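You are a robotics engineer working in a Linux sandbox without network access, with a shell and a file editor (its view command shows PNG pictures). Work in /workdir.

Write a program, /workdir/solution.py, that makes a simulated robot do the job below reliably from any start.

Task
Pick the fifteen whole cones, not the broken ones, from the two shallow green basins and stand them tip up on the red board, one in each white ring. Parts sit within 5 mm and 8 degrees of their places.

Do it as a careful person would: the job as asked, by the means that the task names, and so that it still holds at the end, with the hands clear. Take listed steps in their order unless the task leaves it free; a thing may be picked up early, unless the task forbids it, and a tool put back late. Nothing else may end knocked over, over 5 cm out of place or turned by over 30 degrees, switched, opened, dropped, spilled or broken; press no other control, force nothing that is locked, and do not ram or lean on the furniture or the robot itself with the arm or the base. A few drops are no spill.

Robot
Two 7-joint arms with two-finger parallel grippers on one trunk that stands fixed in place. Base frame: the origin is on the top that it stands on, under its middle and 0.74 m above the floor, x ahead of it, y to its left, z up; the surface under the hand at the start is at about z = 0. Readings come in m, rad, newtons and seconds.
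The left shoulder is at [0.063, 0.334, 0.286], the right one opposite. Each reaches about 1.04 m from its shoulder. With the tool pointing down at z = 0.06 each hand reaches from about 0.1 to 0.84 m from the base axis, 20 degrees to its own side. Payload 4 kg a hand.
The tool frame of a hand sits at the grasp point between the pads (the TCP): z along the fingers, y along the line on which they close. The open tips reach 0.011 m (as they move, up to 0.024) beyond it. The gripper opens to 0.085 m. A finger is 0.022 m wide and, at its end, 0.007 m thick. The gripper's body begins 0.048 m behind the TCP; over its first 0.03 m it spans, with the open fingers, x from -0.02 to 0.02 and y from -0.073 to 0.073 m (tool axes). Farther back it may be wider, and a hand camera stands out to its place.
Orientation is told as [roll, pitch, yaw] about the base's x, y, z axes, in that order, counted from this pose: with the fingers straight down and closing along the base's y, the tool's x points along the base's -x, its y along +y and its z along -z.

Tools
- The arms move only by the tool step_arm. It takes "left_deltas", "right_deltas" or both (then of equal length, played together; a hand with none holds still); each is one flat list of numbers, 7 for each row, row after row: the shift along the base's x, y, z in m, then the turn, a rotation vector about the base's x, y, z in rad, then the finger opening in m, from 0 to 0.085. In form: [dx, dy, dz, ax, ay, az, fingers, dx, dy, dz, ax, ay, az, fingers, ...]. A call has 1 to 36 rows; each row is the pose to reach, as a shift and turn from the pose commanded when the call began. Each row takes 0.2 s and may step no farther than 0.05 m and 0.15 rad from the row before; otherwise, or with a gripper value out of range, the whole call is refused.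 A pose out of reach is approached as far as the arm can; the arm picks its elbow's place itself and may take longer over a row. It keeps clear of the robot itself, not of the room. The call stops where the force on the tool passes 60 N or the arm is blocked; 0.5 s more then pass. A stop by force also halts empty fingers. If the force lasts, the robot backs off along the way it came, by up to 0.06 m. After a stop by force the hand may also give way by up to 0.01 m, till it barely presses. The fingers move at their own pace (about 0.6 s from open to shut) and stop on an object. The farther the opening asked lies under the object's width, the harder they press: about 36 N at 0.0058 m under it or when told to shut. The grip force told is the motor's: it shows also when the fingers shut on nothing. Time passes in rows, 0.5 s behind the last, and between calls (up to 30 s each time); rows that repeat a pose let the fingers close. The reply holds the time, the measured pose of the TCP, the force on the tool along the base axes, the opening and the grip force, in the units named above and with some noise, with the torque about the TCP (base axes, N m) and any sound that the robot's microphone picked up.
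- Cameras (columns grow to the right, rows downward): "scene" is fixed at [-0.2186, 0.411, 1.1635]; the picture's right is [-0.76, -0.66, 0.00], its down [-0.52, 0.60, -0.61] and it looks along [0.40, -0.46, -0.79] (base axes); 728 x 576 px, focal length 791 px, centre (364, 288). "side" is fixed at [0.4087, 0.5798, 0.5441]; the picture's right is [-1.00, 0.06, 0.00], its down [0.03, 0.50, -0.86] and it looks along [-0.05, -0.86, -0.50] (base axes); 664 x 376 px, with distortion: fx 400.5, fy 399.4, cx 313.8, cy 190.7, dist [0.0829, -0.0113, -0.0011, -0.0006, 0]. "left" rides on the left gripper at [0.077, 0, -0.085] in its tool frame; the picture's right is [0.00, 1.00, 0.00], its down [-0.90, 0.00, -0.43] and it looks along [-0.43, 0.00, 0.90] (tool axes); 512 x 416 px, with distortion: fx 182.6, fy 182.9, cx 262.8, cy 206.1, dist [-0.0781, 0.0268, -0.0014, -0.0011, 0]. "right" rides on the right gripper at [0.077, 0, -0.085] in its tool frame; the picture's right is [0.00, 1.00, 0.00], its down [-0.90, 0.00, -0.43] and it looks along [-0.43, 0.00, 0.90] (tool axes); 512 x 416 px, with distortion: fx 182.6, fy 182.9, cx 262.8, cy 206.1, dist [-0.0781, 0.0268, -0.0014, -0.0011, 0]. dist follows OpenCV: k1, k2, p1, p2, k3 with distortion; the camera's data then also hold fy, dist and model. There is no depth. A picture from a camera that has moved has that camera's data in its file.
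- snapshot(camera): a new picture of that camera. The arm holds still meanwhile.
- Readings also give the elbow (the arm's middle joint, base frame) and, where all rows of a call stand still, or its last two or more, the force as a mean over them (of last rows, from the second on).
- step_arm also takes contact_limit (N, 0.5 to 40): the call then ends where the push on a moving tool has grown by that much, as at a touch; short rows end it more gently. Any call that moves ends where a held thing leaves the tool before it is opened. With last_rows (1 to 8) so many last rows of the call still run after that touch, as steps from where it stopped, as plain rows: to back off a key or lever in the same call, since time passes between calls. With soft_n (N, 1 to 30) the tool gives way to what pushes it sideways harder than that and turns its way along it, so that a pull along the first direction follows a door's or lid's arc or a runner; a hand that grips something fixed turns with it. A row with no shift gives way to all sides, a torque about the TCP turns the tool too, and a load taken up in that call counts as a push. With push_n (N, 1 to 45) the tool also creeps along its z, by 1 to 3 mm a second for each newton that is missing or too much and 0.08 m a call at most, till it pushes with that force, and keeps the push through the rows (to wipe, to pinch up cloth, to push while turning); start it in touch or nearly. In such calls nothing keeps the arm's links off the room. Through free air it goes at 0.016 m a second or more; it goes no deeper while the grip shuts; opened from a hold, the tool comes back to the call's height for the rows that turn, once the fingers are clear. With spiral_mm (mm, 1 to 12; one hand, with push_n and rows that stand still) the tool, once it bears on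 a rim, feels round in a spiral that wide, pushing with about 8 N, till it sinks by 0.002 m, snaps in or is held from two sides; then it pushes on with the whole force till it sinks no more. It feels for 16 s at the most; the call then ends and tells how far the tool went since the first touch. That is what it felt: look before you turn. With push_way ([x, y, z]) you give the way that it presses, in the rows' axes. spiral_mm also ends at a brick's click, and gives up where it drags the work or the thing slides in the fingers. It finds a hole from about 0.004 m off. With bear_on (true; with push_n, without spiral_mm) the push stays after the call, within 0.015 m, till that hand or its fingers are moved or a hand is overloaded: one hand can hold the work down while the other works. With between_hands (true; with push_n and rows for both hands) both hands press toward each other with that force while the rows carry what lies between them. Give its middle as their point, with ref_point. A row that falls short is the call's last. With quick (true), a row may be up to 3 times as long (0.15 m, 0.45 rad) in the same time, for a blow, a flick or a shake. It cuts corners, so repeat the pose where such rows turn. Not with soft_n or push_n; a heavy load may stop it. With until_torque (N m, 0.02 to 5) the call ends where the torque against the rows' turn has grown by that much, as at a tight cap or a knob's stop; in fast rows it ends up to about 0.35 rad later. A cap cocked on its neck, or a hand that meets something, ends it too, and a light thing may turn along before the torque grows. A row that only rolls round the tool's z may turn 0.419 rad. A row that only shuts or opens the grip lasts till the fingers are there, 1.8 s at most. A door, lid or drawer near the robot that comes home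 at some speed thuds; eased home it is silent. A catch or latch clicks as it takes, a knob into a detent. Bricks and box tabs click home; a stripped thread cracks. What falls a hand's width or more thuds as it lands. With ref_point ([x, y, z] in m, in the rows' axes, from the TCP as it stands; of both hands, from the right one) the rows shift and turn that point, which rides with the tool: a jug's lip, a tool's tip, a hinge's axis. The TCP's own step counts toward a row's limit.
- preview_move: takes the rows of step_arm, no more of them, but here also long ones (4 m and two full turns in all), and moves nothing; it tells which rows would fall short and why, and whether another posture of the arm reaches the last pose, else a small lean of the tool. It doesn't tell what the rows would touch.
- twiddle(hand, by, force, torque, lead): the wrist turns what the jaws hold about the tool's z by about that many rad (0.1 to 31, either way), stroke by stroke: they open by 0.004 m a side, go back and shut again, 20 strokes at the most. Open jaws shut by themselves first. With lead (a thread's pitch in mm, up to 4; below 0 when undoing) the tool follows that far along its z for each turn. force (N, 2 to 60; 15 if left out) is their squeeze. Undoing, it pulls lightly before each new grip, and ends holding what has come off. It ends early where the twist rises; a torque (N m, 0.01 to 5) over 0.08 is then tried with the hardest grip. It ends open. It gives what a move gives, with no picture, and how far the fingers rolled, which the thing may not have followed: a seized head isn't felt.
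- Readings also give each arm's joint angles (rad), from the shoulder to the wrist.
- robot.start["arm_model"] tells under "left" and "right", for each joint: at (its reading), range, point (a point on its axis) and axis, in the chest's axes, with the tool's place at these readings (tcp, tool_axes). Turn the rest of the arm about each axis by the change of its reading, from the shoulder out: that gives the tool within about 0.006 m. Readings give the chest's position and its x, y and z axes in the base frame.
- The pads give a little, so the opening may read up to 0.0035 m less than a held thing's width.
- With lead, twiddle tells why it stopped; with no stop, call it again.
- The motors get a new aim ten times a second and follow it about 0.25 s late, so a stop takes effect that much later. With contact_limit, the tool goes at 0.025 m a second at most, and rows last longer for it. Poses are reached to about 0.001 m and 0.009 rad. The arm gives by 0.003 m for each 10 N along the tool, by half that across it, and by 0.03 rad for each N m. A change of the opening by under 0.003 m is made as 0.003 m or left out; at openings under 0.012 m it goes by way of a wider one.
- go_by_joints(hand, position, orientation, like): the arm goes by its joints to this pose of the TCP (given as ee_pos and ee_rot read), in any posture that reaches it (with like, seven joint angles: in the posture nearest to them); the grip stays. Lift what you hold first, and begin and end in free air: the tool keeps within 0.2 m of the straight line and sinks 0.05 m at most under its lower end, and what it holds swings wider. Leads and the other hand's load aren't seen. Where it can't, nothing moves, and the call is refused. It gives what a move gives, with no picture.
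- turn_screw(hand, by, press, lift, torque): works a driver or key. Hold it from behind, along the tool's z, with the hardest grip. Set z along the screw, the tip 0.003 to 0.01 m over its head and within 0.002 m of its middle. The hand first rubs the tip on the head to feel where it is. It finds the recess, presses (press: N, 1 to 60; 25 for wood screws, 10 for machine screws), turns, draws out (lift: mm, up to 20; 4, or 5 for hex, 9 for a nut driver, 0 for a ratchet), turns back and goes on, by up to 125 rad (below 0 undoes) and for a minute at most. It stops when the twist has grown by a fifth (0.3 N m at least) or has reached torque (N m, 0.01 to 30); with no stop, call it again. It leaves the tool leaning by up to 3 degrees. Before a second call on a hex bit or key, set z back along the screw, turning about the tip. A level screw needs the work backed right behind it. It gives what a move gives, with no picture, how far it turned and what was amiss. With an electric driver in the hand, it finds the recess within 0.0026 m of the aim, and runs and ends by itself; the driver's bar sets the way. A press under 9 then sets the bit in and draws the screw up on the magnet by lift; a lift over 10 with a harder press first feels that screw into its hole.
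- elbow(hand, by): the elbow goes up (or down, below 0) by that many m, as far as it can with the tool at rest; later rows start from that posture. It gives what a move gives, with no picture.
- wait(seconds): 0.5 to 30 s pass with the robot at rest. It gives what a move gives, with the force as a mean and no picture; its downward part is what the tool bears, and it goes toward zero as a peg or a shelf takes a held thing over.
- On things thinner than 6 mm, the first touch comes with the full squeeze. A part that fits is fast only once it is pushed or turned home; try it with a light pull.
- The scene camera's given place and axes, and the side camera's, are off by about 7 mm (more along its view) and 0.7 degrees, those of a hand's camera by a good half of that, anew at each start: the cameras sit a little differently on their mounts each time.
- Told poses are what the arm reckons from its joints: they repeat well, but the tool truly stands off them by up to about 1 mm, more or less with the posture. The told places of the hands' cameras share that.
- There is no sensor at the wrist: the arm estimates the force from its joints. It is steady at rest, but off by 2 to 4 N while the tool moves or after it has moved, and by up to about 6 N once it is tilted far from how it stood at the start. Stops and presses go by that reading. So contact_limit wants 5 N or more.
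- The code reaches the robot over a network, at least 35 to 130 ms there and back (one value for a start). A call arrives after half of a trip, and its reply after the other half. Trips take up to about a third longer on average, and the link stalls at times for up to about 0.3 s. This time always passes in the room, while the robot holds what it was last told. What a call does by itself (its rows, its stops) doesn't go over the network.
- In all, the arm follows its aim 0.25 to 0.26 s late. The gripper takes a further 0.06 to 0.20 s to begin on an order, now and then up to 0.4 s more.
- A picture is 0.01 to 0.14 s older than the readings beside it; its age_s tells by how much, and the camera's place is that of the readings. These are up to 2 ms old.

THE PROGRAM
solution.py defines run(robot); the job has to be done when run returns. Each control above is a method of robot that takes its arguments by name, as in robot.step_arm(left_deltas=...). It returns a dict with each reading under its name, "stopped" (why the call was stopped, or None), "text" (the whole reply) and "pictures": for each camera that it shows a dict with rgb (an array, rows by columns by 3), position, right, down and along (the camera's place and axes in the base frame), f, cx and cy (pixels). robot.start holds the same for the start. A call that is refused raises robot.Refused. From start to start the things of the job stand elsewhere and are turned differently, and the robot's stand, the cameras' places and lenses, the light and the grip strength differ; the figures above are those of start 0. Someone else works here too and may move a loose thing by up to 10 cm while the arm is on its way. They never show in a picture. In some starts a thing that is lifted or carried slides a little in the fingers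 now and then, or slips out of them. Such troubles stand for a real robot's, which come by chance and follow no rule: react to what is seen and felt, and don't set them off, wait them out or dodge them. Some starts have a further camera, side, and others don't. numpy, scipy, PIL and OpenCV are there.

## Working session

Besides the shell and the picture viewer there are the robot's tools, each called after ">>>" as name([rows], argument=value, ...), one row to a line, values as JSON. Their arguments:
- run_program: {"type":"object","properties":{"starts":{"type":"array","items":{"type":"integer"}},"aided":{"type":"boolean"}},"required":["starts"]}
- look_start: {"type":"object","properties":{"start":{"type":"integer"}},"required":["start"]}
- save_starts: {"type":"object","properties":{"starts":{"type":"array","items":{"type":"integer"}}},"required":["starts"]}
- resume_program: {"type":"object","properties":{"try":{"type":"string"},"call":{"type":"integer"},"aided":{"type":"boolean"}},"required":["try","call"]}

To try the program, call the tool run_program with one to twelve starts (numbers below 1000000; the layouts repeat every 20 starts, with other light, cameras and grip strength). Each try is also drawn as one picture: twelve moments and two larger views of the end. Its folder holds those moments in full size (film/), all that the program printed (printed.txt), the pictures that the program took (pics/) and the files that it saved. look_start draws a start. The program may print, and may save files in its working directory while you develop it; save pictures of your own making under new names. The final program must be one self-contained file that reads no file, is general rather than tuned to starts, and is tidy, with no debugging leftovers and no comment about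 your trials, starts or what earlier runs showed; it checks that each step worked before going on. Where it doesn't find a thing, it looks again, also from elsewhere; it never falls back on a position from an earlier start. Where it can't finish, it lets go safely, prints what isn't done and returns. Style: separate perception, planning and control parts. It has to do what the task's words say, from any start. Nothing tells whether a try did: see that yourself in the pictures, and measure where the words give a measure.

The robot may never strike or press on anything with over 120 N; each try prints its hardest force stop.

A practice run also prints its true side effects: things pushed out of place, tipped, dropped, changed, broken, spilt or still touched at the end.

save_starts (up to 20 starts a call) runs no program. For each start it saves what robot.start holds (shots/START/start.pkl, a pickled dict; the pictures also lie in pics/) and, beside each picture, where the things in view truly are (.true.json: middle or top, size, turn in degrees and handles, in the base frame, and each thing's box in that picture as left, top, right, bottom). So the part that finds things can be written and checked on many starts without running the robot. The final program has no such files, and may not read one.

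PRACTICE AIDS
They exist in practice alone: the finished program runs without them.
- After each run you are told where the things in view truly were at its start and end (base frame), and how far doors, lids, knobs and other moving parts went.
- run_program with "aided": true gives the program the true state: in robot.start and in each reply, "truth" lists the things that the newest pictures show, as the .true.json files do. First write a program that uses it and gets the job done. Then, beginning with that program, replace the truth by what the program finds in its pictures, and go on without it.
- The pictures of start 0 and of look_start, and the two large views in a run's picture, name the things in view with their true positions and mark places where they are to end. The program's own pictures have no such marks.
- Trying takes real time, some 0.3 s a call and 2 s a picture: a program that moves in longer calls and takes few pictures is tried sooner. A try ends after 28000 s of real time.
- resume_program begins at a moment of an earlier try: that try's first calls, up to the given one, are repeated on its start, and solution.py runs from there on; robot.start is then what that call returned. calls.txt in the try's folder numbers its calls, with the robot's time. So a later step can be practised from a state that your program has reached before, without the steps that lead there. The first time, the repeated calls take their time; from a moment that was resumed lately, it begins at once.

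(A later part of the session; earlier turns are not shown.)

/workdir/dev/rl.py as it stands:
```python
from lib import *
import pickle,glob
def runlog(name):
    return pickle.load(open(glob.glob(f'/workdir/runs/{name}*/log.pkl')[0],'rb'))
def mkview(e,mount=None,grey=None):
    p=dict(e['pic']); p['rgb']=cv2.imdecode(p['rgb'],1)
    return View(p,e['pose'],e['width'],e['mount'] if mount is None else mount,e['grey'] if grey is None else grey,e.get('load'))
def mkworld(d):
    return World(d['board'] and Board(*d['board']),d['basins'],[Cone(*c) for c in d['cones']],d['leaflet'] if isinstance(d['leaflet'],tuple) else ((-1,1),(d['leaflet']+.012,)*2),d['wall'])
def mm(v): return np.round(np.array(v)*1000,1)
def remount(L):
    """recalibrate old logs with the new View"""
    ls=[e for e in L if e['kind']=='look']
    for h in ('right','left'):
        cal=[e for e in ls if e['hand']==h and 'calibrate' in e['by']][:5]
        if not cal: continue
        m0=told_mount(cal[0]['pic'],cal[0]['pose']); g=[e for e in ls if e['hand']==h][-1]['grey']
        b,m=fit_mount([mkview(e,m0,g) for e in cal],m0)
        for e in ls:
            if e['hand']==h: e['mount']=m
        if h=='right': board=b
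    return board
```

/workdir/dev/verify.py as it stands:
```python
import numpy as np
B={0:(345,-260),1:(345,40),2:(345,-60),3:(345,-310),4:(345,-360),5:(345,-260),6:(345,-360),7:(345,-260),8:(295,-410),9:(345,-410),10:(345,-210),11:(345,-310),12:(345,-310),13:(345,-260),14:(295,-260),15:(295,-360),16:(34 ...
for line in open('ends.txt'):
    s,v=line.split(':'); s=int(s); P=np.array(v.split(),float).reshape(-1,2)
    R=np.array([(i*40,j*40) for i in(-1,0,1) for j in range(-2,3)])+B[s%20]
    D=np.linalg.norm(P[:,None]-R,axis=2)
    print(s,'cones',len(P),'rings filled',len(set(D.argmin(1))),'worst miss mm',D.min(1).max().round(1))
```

View /workdir/dev/sheet.png

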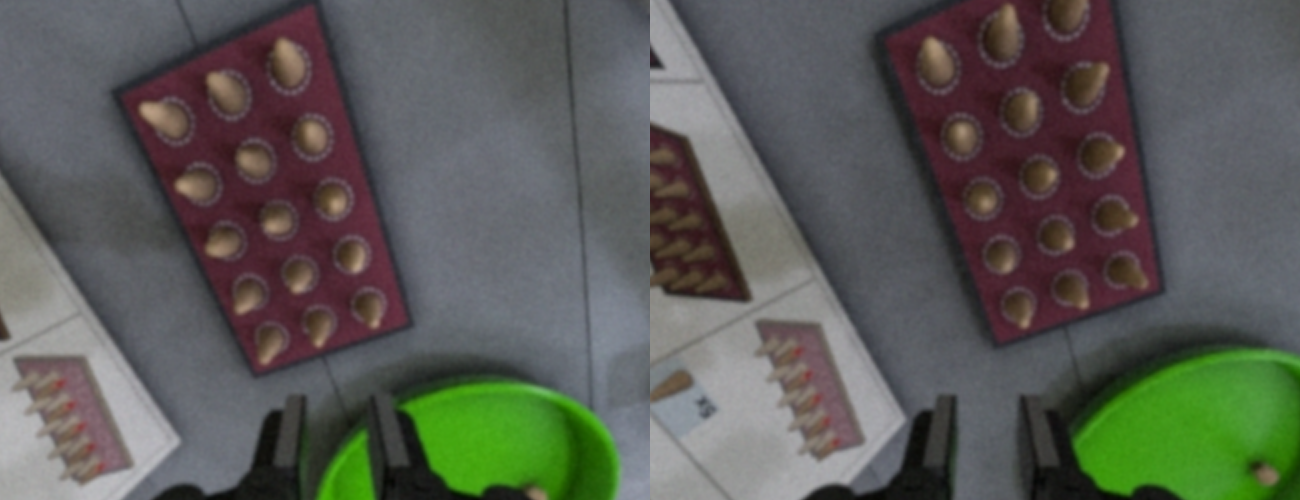

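>>> run_program(starts=[411,432,453,474,495,517,538,559])

```text
start 411: the program ran to its end; ended at 1295 s after 582 calls; force stops 0; side effects: none; picture: runs/024_start411/film.png
truly, at the start (base frame, m): whole cone middle [0.23, 0.058, 0.01], turned -78.0 degrees; whole cone middle [0.204, -0.059, 0.01], turned -108.0 degrees; whole cone middle [0.272, -0.047, 0.01], turned -2.0 degrees; whole cone middle [0.282, -0.1, 0.01], turned 12.0 degrees; whole cone middle [0.287, 0.013, 0.01], turned 127.0 degrees; whole cone middle [0.292, 0.074, 0.01], turned -10.0 degrees; whole cone middle [0.344, 0.024, 0.01], turned -93.0 degrees; whole cone middle [0.344, -0.052, 0.01], turned 48.0 degrees; whole cone middle [0.258, -0.533, 0.01], turned -47.0 degrees; whole cone middle [0.222, -0.575, 0.01], turned 161.0 degrees; whole cone middle [0.263, -0.675, 0.01], turned 51.0 degrees; whole cone middle [0.292, -0.602, 0.01], turned 77.0 degrees; whole cone middle [0.366, -0.634, 0.01], turned 142.0 degrees; whole cone middle [0.319, -0.528, 0.01], turned -95.0 degrees; whole cone middle [0.32, -0.678, 0.01], turned 75.0 degrees; broken cone middle [0.363, -0.562, 0.012], turned 64.0 degrees
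truly, at the end (base frame, m): whole cone middle [0.306, -0.35, 0.033], turned -14.0 degrees; whole cone middle [0.345, -0.389, 0.033], turned 22.0 degrees; whole cone middle [0.386, -0.27, 0.033], turned 91.0 degrees; whole cone middle [0.385, -0.39, 0.033], turned 62.0 degrees; whole cone middle [0.305, -0.389, 0.033], turned -2.0 degrees; whole cone middle [0.305, -0.31, 0.033], turned -15.0 degrees; whole cone middle [0.345, -0.23, 0.033], turned 81.0 degrees; whole cone middle [0.385, -0.23, 0.033], turned 90.0 degrees; whole cone middle [0.384, -0.309, 0.033], turned 91.0 degrees; whole cone middle [0.345, -0.31, 0.033], turned 91.0 degrees; whole cone middle [0.305, -0.23, 0.033], turned 30.0 degrees; whole cone middle [0.346, -0.35, 0.033], turned 92.0 degrees; whole cone middle [0.345, -0.27, 0.033], turned 94.0 degrees; whole cone middle [0.385, -0.349, 0.033], turned 92.0 degrees; whole cone middle [0.305, -0.269, 0.033], turned 150.0 degrees; white cone tray middle [0.27, 0.55, 0.02], turned -90.0 degrees
Done: all 15 whole cones stand in their rings.

start 432: the program ran to its end; ended at 1329 s after 581 calls; force stops 0; side effects: none; picture: runs/024_start432/film.png
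truly, at the start (base frame, m): whole cone middle [0.228, 0.086, 0.01], turned -96.0 degrees; whole cone middle [0.168, -0.017, 0.01], turned -126.0 degrees; whole cone middle [0.236, -0.027, 0.01], turned -20.0 degrees; whole cone middle [0.229, -0.081, 0.01], turned -6.0 degrees; whole cone middle [0.269, 0.025, 0.01], turned 109.0 degrees; whole cone middle [0.293, 0.083, 0.01], turned -28.0 degrees; whole cone middle [0.327, 0.018, 0.01], turned -111.0 degrees; whole cone middle [0.303, -0.054, 0.01], turned 30.0 degrees; whole cone middle [0.243, -0.537, 0.01], turned -36.0 degrees; whole cone middle [0.215, -0.585, 0.01], turned 172.0 degrees; whole cone middle [0.274, -0.675, 0.01], turned 62.0 degrees; whole cone middle [0.289, -0.599, 0.01], turned 88.0 degrees; whole cone middle [0.368, -0.616, 0.01], turned 153.0 degrees; whole cone middle [0.302, -0.521, 0.01], turned -85.0 degrees; whole cone middle [0.331, -0.668, 0.01], turned 86.0 degrees; broken cone middle [0.352, -0.546, 0.012], turned 75.0 degrees
truly, at the end (base frame, m): whole cone middle [0.305, -0.31, 0.033], turned -3.0 degrees; whole cone middle [0.346, -0.23, 0.033], turned 92.0 degrees; whole cone middle [0.345, -0.389, 0.033], turned 15.0 degrees; whole cone middle [0.385, -0.35, 0.033], turned 62.0 degrees; whole cone middle [0.306, -0.23, 0.033], turned -160.0 degrees; whole cone middle [0.305, -0.349, 0.033], turned -14.0 degrees; whole cone middle [0.345, -0.31, 0.033], turned -76.0 degrees; whole cone middle [0.385, -0.27, 0.033], turned 105.0 degrees; whole cone middle [0.386, -0.31, 0.033], turned -91.0 degrees; whole cone middle [0.346, -0.27, 0.033], turned -75.0 degrees; whole cone middle [0.304, -0.271, 0.033], turned 110.0 degrees; whole cone middle [0.385, -0.231, 0.033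], turned -178.0 degrees; whole cone middle [0.345, -0.35, 0.033], turned 63.0 degrees; whole cone middle [0.384, -0.39, 0.033], turned 30.0 degrees; whole cone middle [0.304, -0.389, 0.033], turned -9.0 degrees; white cone tray middle [0.27, 0.55, 0.02], turned -90.0 degrees
Done: all 15 whole cones stand in their rings.

start 453: the program ran to its end; ended at 1344 s after 577 calls; force stops 0; side effects: none; picture: runs/024_start453/film.png
truly, at the start (base frame, m): whole cone middle [0.273, 0.138, 0.01], turned -112.0 degrees; whole cone middle [0.186, 0.055, 0.01], turned -142.0 degrees; whole cone middle [0.249, 0.027, 0.01], turned -36.0 degrees; whole cone middle [0.229, -0.022, 0.01], turned -22.0 degrees; whole cone middle [0.295, 0.069, 0.01], turned 93.0 degrees; whole cone middle [0.333, 0.118, 0.01], turned -44.0 degrees; whole cone middle [0.349, 0.046, 0.01], turned -126.0 degrees; whole cone middle [0.307, -0.017, 0.01], turned 15.0 degrees; whole cone middle [0.286, -0.541, 0.01], turned -20.0 degrees; whole cone middle [0.273, -0.595, 0.01], turned -172.0 degrees; whole cone middle [0.354, -0.665, 0.01], turned 78.0 degrees; whole cone middle [0.348, -0.588, 0.01], turned 104.0 degrees; whole cone middle [0.428, -0.583, 0.01], turned 169.0 degrees; whole cone middle [0.338, -0.51, 0.01], turned -69.0 degrees; whole cone middle [0.406, -0.643, 0.01], turned 101.0 degrees; broken cone middle [0.393, -0.52, 0.012], turned 91.0 degrees
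truly, at the end (base frame, m): whole cone middle [0.306, -0.34, 0.033], turned -24.0 degrees; whole cone middle [0.344, -0.22, 0.033], turned 94.0 degrees; whole cone middle [0.385, -0.221, 0.033], turned 74.0 degrees; whole cone middle [0.384, -0.3, 0.033], turned 46.0 degrees; whole cone middle [0.304, -0.299, 0.033], turned 59.0 degrees; whole cone middle [0.305, -0.259, 0.033], turned 56.0 degrees; whole cone middle [0.345, -0.34, 0.033], turned 2.0 degrees; whole cone middle [0.386, -0.341, 0.033], turned 90.0 degrees; whole cone middle [0.385, -0.18, 0.033], turned -61.0 degrees; whole cone middle [0.345, -0.18, 0.033], turned -62.0 degrees; whole cone middle [0.306, -0.179, 0.033], turned -47.0 degrees; whole cone middle [0.345, -0.3, 0.033], turned -60.0 degrees; whole cone middle [0.346, -0.26, 0.033], turned -73.0 degrees; whole cone middle [0.384, -0.26, 0.033], turned 133.0 degrees; whole cone middle [0.306, -0.221, 0.033], turned -78.0 degrees; green cone tray middle [0.27, 0.49, 0.02], turned -90.0 degrees
Done: all 15 whole cones stand in their rings.

start 474: the program ran to its end; ended at 1431 s after 590 calls; force stops 0; side effects: none; picture: runs/024_start474/film.png
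truly, at the start (base frame, m): whole cone middle [0.277, 0.126, 0.01], turned -79.0 degrees; whole cone middle [0.25, 0.01, 0.01], turned -109.0 degrees; whole cone middle [0.318, 0.021, 0.01], turned -3.0 degrees; whole cone middle [0.327, -0.033, 0.01], turned 11.0 degrees; whole cone middle [0.334, 0.08, 0.01], turned 126.0 degrees; whole cone middle [0.339, 0.142, 0.01], turned -11.0 degrees; whole cone middle [0.391, 0.091, 0.01], turned -93.0 degrees; whole cone middle [0.39, 0.015, 0.01], turned 47.0 degrees; whole cone middle [0.279, -0.504, 0.01], turned -41.0 degrees; whole cone middle [0.247, -0.55, 0.01], turned 167.0 degrees; whole cone middle [0.299, -0.645, 0.01], turned 57.0 degrees; whole cone middle [0.32, -0.57, 0.01], turned 83.0 degrees; whole cone middle [0.397, -0.593, 0.01], turned 148.0 degrees; whole cone middle [0.339, -0.493, 0.01], turned -89.0 degrees; whole cone middle [0.355, -0.642, 0.01], turned 81.0 degrees; broken cone middle [0.386, -0.523, 0.012], turned 70.0 degrees
truly, at the end (base frame, m): whole cone middle [0.256, -0.3, 0.033], turned 17.0 degrees; whole cone middle [0.335, -0.3, 0.033], turned 81.0 degrees; whole cone middle [0.335, -0.18, 0.033], turned -59.0 degrees; whole cone middle [0.336, -0.34, 0.033], turned 91.0 degrees; whole cone middle [0.256, -0.34, 0.033], turned 14.0 degrees; whole cone middle [0.256, -0.18, 0.033], turned 59.0 degrees; whole cone middle [0.294, -0.259, 0.033], turned 15.0 degrees; whole cone middle [0.294, -0.34, 0.033], turned 31.0 degrees; whole cone middle [0.335, -0.261, 0.033], turned 105.0 degrees; whole cone middle [0.296, -0.18, 0.033], turned -46.0 degrees; whole cone middle [0.255, -0.22, 0.033], turned 46.0 degrees; whole cone middle [0.296, -0.22, 0.033], turned 104.0 degrees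; whole cone middle [0.295, -0.301, 0.033], turned 35.0 degrees; whole cone middle [0.336, -0.22, 0.033], turned 125.0 degrees; whole cone middle [0.255, -0.26, 0.033], turned 35.0 degrees; green cone tray middle [0.22, 0.49, 0.02], turned -90.0 degrees
Done: all 15 whole cones stand in their rings.

start 495: the program ran to its end; ended at 1342 s after 584 calls; force stops 0; side effects: none; picture: runs/024_start495/film.png
truly, at the start (base frame, m): whole cone middle [0.265, 0.03, 0.01], turned -108.0 degrees; whole cone middle [0.185, -0.059, 0.01], turned -138.0 degrees; whole cone middle [0.249, -0.082, 0.01], turned -32.0 degrees; whole cone middle [0.232, -0.133, 0.01], turned -18.0 degrees; whole cone middle [0.292, -0.038, 0.01], turned 97.0 degrees; whole cone middle [0.327, 0.013, 0.01], turned -40.0 degrees; whole cone middle [0.348, -0.057, 0.01], turned -122.0 degrees; whole cone middle [0.31, -0.122, 0.01], turned 18.0 degrees; whole cone middle [0.162, -0.624, 0.01], turned -18.0 degrees; whole cone middle [0.151, -0.678, 0.01], turned -170.0 degrees; whole cone middle [0.234, -0.746, 0.01], turned 80.0 degrees; whole cone middle [0.225, -0.668, 0.01], turned 106.0 degrees; whole cone middle [0.305, -0.66, 0.01], turned 171.0 degrees; whole cone middle [0.213, -0.59, 0.01], turned -67.0 degrees; whole cone middle [0.286, -0.722, 0.01], turned 104.0 degrees; broken cone middle [0.185, -0.734, 0.012], turned 82.0 degrees
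truly, at the end (base frame, m): whole cone middle [0.254, -0.28, 0.033], turned -3.0 degrees; whole cone middle [0.294, -0.32, 0.033], turned -62.0 degrees; whole cone middle [0.335, -0.32, 0.033], turned 80.0 degrees; whole cone middle [0.336, -0.439, 0.033], turned 47.0 degrees; whole cone middle [0.296, -0.28, 0.033], turned 1.0 degrees; whole cone middle [0.255, -0.36, 0.033], turned -54.0 degrees; whole cone middle [0.336, -0.28, 0.033], turned 90.0 degrees; whole cone middle [0.335, -0.4, 0.033], turned 75.0 degrees; whole cone middle [0.296, -0.44, 0.033], turned -74.0 degrees; whole cone middle [0.254, -0.399, 0.033], turned -62.0 degrees; whole cone middle [0.255, -0.32, 0.033], turned -1.0 degrees; whole cone middle [0.295, -0.36, 0.033], turned -20.0 degrees; whole cone middle [0.295, -0.4, 0.033], turned -60.0 degrees; whole cone middle [0.334, -0.36, 0.033], turned -91.0 degrees; whole cone middle [0.255, -0.44, 0.033], turned -47.0 degrees; white cone tray middle [0.22, 0.5, 0.02], turned -90.0 degrees
Done: all 15 whole cones stand in their rings.

start 517: the program ran to its end; ended at 1533 s after 644 calls; force stops 0; side effects: none; picture: runs/024_start517/film.png
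truly, at the start (base frame, m): whole cone middle [0.251, 0.131, 0.01], turned -72.0 degrees; whole cone middle [0.238, 0.011, 0.01], turned -102.0 degrees; whole cone middle [0.304, 0.031, 0.01], turned 4.0 degrees; whole cone middle [0.32, -0.021, 0.01], turned 18.0 degrees; whole cone middle [0.313, 0.092, 0.01], turned 133.0 degrees; whole cone middle [0.31, 0.154, 0.01], turned -4.0 degrees; whole cone middle [0.368, 0.109, 0.01], turned -86.0 degrees; whole cone middle [0.376, 0.034, 0.01], turned 54.0 degrees; whole cone middle [0.256, -0.524, 0.01], turned -42.0 degrees; whole cone middle [0.224, -0.569, 0.01], turned 166.0 degrees; whole cone middle [0.273, -0.665, 0.01], turned 56.0 degrees; whole cone middle [0.296, -0.59, 0.01], turned 82.0 degrees; whole cone middle [0.372, -0.616, 0.01], turned 147.0 degrees; whole cone middle [0.316, -0.514, 0.01], turned -90.0 degrees; whole cone middle [0.33, -0.664, 0.01], turned 80.0 degrees; broken cone middle [0.364, -0.545, 0.012], turned 69.0 degrees
truly, at the end (base frame, m): whole cone middle [0.256, -0.3, 0.033], turned 15.0 degrees; whole cone middle [0.335, -0.3, 0.033], turned 79.0 degrees; whole cone middle [0.335, -0.181, 0.033], turned 122.0 degrees; whole cone middle [0.336, -0.34, 0.033], turned 92.0 degrees; whole cone middle [0.256, -0.34, 0.033], turned 3.0 degrees; whole cone middle [0.256, -0.18, 0.033], turned 45.0 degrees; whole cone middle [0.295, -0.26, 0.033], turned 74.0 degrees; whole cone middle [0.295, -0.34, 0.033], turned 8.0 degrees; whole cone middle [0.335, -0.22, 0.033], turned 89.0 degrees; whole cone middle [0.295, -0.179, 0.033], turned -44.0 degrees; whole cone middle [0.255, -0.22, 0.033], turned 61.0 degrees; whole cone middle [0.297, -0.22, 0.033], turned 124.0 degrees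; whole cone middle [0.295, -0.301, 0.033], turned 46.0 degrees; whole cone middle [0.335, -0.261, 0.033], turned 104.0 degrees; whole cone middle [0.255, -0.261, 0.033], turned 45.0 degrees; green cone tray middle [0.22, 0.49, 0.02], turned -90.0 degrees
Looking again: the right hand was stopped on its way (stopped in row 5 (right hand): the held thing left the tool; the commanded pose is now the measured one).
Looking again: the right hand was stopped on its way (stopped (right hand): the held thing left the tool; the commanded pose is now the measured one).
Done: all 15 whole cones stand in their rings.

start 538: the program ran to its end; ended at 2039 s after 945 calls; force stops 0; side effects: none; picture: runs/024_start538/film.png
truly, at the start (base frame, m): whole cone middle [0.212, 0.119, 0.01], turned -64.0 degrees; whole cone middle [0.215, -0.001, 0.01], turned -95.0 degrees; whole cone middle [0.278, 0.027, 0.01], turned 12.0 degrees; whole cone middle [0.3, -0.022, 0.01], turned 25.0 degrees; whole cone middle [0.278, 0.089, 0.01], turned 140.0 degrees; whole cone middle [0.268, 0.15, 0.01], turned 4.0 degrees; whole cone middle [0.331, 0.113, 0.01], turned -79.0 degrees; whole cone middle [0.349, 0.04, 0.01], turned 62.0 degrees; whole cone middle [0.292, -0.55, 0.01], turned -11.0 degrees; whole cone middle [0.288, -0.606, 0.01], turned -163.0 degrees; whole cone middle [0.38, -0.661, 0.01], turned 88.0 degrees; whole cone middle [0.36, -0.586, 0.01], turned 113.0 degrees; whole cone middle [0.438, -0.568, 0.01], turned 179.0 degrees; whole cone middle [0.338, -0.511, 0.01], turned -59.0 degrees; whole cone middle [0.428, -0.631, 0.01], turned 111.0 degrees; cone leaflet middle [0.593, -0.142, 0.133], turned -89.0 degrees
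truly, at the end (base frame, m): whole cone middle [0.295, -0.26, 0.033], turned 64.0 degrees; whole cone middle [0.256, -0.3, 0.033], turned -73.0 degrees; whole cone middle [0.336, -0.299, 0.033], turned -57.0 degrees; whole cone middle [0.255, -0.22, 0.033], turned -115.0 degrees; whole cone middle [0.295, -0.3, 0.033], turned -26.0 degrees; whole cone middle [0.255, -0.26, 0.033], turned 155.0 degrees; whole cone middle [0.295, -0.339, 0.033], turned 19.0 degrees; whole cone middle [0.335, -0.18, 0.033], turned -50.0 degrees; whole cone middle [0.335, -0.26, 0.033], turned 125.0 degrees; whole cone middle [0.295, -0.18, 0.033], turned 155.0 degrees; whole cone middle [0.256, -0.339, 0.033], turned 49.0 degrees; whole cone middle [0.335, -0.221, 0.033], turned -57.0 degrees; whole cone middle [0.296, -0.22, 0.033], turned 104.0 degrees; whole cone middle [0.335, -0.339, 0.033], turned -74.0 degrees; whole cone middle [0.254, -0.18, 0.033], turned 106.0 degrees; white cone tray middle [0.22, 0.6, 0.02], turned -90.0 degrees
Looking again: the right hand was stopped on its way (stopped in row 5 (right hand): the held thing left the tool; the commanded pose is now the measured one).
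Looking again: the right hand was stopped on its way (stopped (right hand): the held thing left the tool; the commanded pose is now the measured one).
Looking again: the right hand was stopped on its way (stopped (right hand): the held thing left the tool; the commanded pose is now the measured one).
Looking again: a cone isn't where it should be.
Looking again: the right hand was stopped on its way (stopped in row 5 (right hand): the held thing left the tool; the commanded pose is now the measured one).
Done: all 15 whole cones stand in their rings.

start 559: the program ran to its end; ended at 1345 s after 596 calls; force stops 0; side effects: none; picture: runs/024_start559/film.png
truly, at the start (base frame, m): whole cone middle [0.245, 0.297, 0.01], turned -70.0 degrees; whole cone middle [0.237, 0.177, 0.01], turned -100.0 degrees; whole cone middle [0.302, 0.199, 0.01], turned 6.0 degrees; whole cone middle [0.32, 0.148, 0.01], turned 20.0 degrees; whole cone middle [0.308, 0.26, 0.01], turned 135.0 degrees; whole cone middle [0.304, 0.322, 0.01], turned -2.0 degrees; whole cone middle [0.363, 0.28, 0.01], turned -84.0 degrees; whole cone middle [0.374, 0.205, 0.01], turned 57.0 degrees; whole cone middle [0.309, -0.313, 0.01], turned -52.0 degrees; whole cone middle [0.27, -0.352, 0.01], turned 156.0 degrees; whole cone middle [0.302, -0.454, 0.01], turned 46.0 degrees; whole cone middle [0.337, -0.385, 0.01], turned 72.0 degrees; whole cone middle [0.408, -0.423, 0.01], turned 137.0 degrees; whole cone middle [0.37, -0.313, 0.01], turned -100.0 degrees; whole cone middle [0.358, -0.463, 0.01], turned 70.0 degrees; cone leaflet middle [0.675, -0.124, 0.133], turned -88.0 degrees
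truly, at the end (base frame, m): whole cone middle [0.305, -0.14, 0.033], turned -58.0 degrees; whole cone middle [0.386, -0.099, 0.033], turned 141.0 degrees; whole cone middle [0.385, -0.059, 0.033], turned 122.0 degrees; whole cone middle [0.384, -0.139, 0.033], turned 104.0 degrees; whole cone middle [0.346, 0.02, 0.033], turned -59.0 degrees; whole cone middle [0.306, -0.02, 0.033], turned 157.0 degrees; whole cone middle [0.345, -0.019, 0.033], turned -60.0 degrees; whole cone middle [0.345, -0.139, 0.033], turned -72.0 degrees; whole cone middle [0.385, -0.02, 0.033], turned 134.0 degrees; whole cone middle [0.345, -0.1, 0.033], turned 179.0 degrees; whole cone middle [0.305, -0.06, 0.033], turned -45.0 degrees; whole cone middle [0.346, -0.059, 0.033], turned -67.0 degrees; whole cone middle [0.305, -0.1, 0.033], turned -152.0 degrees; whole cone middle [0.386, 0.021, 0.033], turned -90.0 degrees; whole cone middle [0.306, 0.02, 0.033], turned 141.0 degrees; red cone tray middle [0.27, 0.58, 0.02], turned -90.0 degrees
Looking again: the right hand was stopped on its way (stopped in row 5 (right hand): the held thing left the tool; the commanded pose is now the measured one).
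Done: all 15 whole cones stand in their rings.
```

```bash
cd /workdir/dev; cat > ends.txt <<'E'
411: 306 -350 345 -389 386 -270 385 -390 305 -389 305 -310 345 -230 385 -230 384 -309 345 -310 305 -230 346 -350 345 -270 385 -349 305 -269
432: 305 -310 346 -230 345 -389 385 -350 306 -230 305 -349 345 -310 385 -270 386 -310 346 -270 304 -271 385 -231 345 -350 384 -390 304 -389
453: 306 -340 344 -220 385 -221 384 -300 304 -299 305 -259 345 -340 386 -341 385 -180 345 -180 306 -179 345 -300 346 -260 384 -260 306 -221
474: 256 -300 335 -300 335 -180 336 -340 256 -340 256 -180 294 -259 294 -340 335 -261 296 -180 255 -220 296 -220 295 -301 336 -220 255 -260
495: 254 -280 294 -320 335 -320 336 -439 296 -280 255 -360 336 -280 335 -400 296 -440 254 -399 255 -320 295 -360 295 -400 334 -360 255 -440
517: 256 -300 335 -300 335 -181 336 -340 256 -340 256 -180 295 -260 295 -340 335 -220 295 -179 255 -220 297 -220 295 -301 335 -261 255 -261
538: 295 -260 256 -300 336 -299 255 -220 295 -300 255 -260 295 -339 335 -180 335 -260 295 -180 256 -339 335 -221 296 -220 335 -339 254 -180
559: 305 -140 386 -99 385 -59 384 -139 346 20 306 -20 345 -19 345 -139 385 -20 345 -100 305 -60 346 -59 305 -100 386 21 306 20
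E
python3 verify.py; OMP_NUM_THREADS=1 timeout 500 python3 t8.py 024; cd ..; for d in runs/02[234]_*; do echo "$d slips $(grep -c 'left the tool' $d/printed.txt) other $(grep -c "isn't where" $d/printed.txt) $(cmp -s solution.py $d/solution.py && echo same)"; done; python3 - <<'E'
import cv2,glob,numpy as np
ims=[]
for d in sorted(glob.glob('/workdir/runs/024_*')):
    im=cv2.imread(sorted(glob.glob(d+'/film/*.png'))[-1]); im=cv2.resize(im,(485,384),interpolation=cv2.INTER_AREA)
    cv2.putText(im,d[-3:],(5,25),0,.9,(0,255,255),2); ims.append(im)
cv2.imwrite('/workdir/dev/ends.png',np.vstack([np.hstack(ims[i:i+4]) for i in range(0,8,4)]))
E
```

```text
411 cones 15 rings filled 15 worst miss mm 1.4
432 cones 15 rings filled 15 worst miss mm 1.4
453 cones 15 rings filled 15 worst miss mm 1.4
474 cones 15 rings filled 15 worst miss mm 1.4
495 cones 15 rings filled 15 worst miss mm 1.4
517 cones 15 rings filled 15 worst miss mm 2.0
538 cones 15 rings filled 15 worst miss mm 1.4
559 cones 15 rings filled 15 worst miss mm 1.4
411 left in basins bbb ['6mm/1deg', '3mm/1deg', '4mm/3deg']
432 left in basins bbb ['2mm/1deg', '1mm/1deg', '2mm/3deg']
453 left in basins bbb ['3mm/1deg', '3mm/8deg', '2mm/4deg']
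474 left in basins bbb ['1mm/1deg', '1mm/1deg', '1mm/0deg']
495 left in basins bbb ['0mm/2deg', '1mm/1deg', '1mm/1deg']
517 left in basins bbb ['1mm/1deg', '2mm/0deg', '2mm/1deg']
538 left in basins bbb ['0mm/0deg', '0mm/1deg', '1mm/2deg']
559 left in basins bbb ['4mm/1deg', '7mm/1deg', '8mm/1deg']
runs/022_start103 slips 0 other 0 same
runs/022_start116 slips 0 other 0 same
runs/023_start200 slips 3 other 0 same
runs/023_start221 slips 2 other 1 same
runs/023_start242 slips 2 other 0 same
runs/023_start264 slips 0 other 0 same
runs/023_start285 slips 0 other 0 same
runs/023_start306 slips 0 other 0 same
runs/023_start327 slips 4 other 0 same
runs/023_start348 slips 0 other 0 same
runs/023_start369 slips 0 other 0 same
runs/023_start390 slips 0 other 0 same
runs/024_start411 slips 0 other 0 same
runs/024_start432 slips 0 other 0 same
runs/024_start453 slips 0 other 0 same
runs/024_start474 slips 0 other 0 same
runs/024_start495 slips 0 other 0 same
runs/024_start517 slips 2 other 0 same
runs/024_start538 slips 4 other 1 same
runs/024_start559 slips 1 other 0 same
```

View /workdir/dev/ends.png

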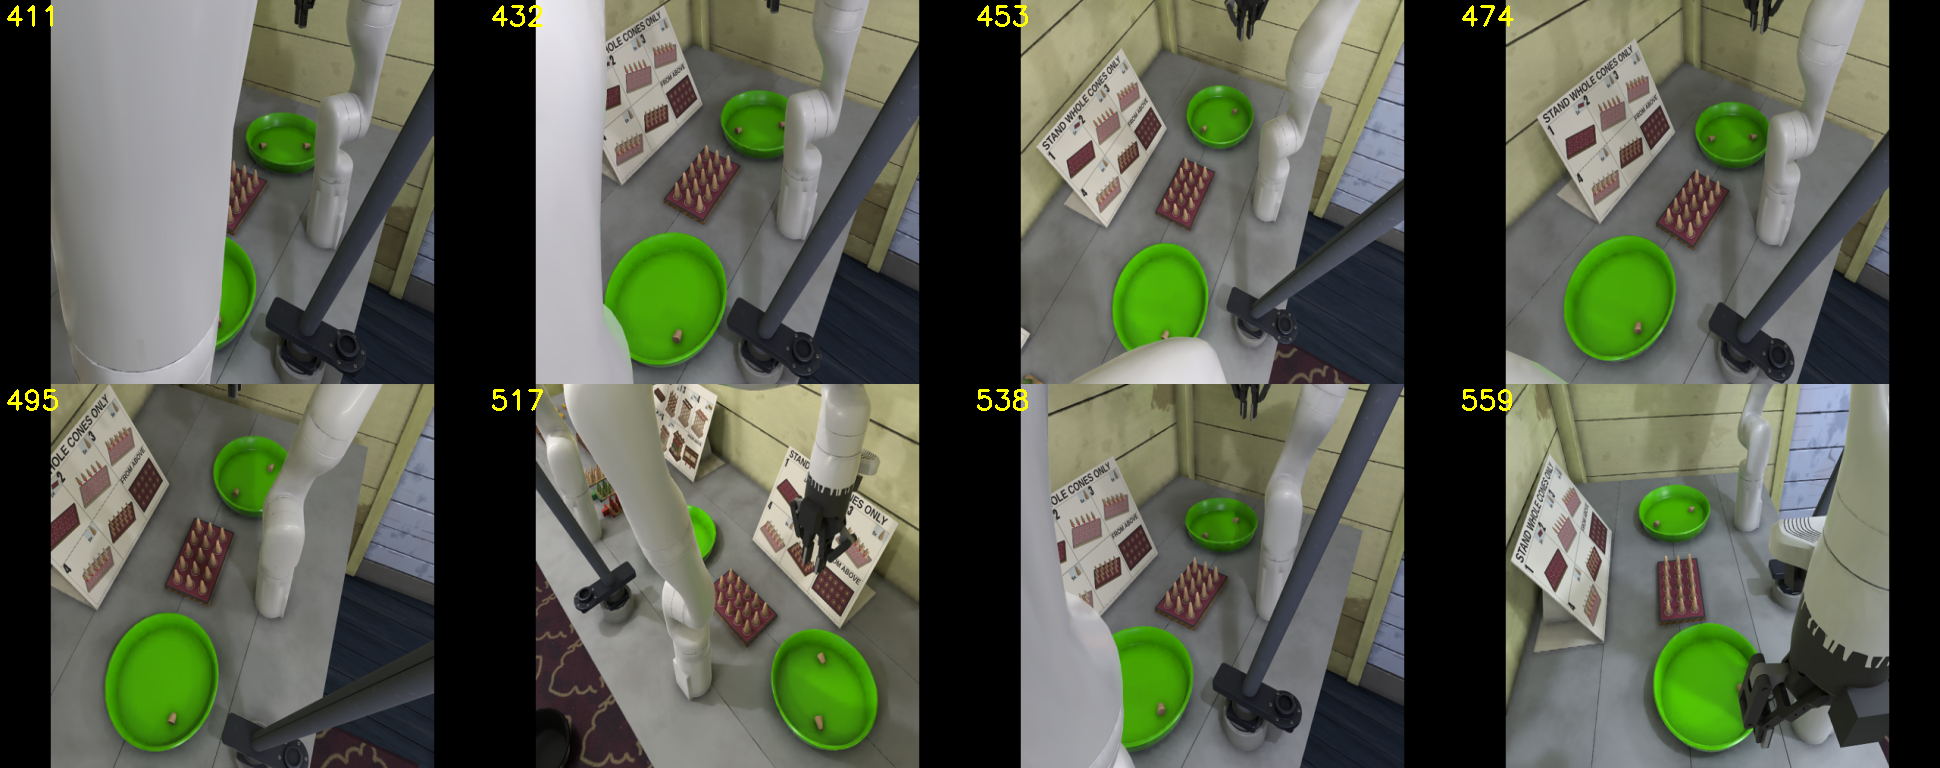

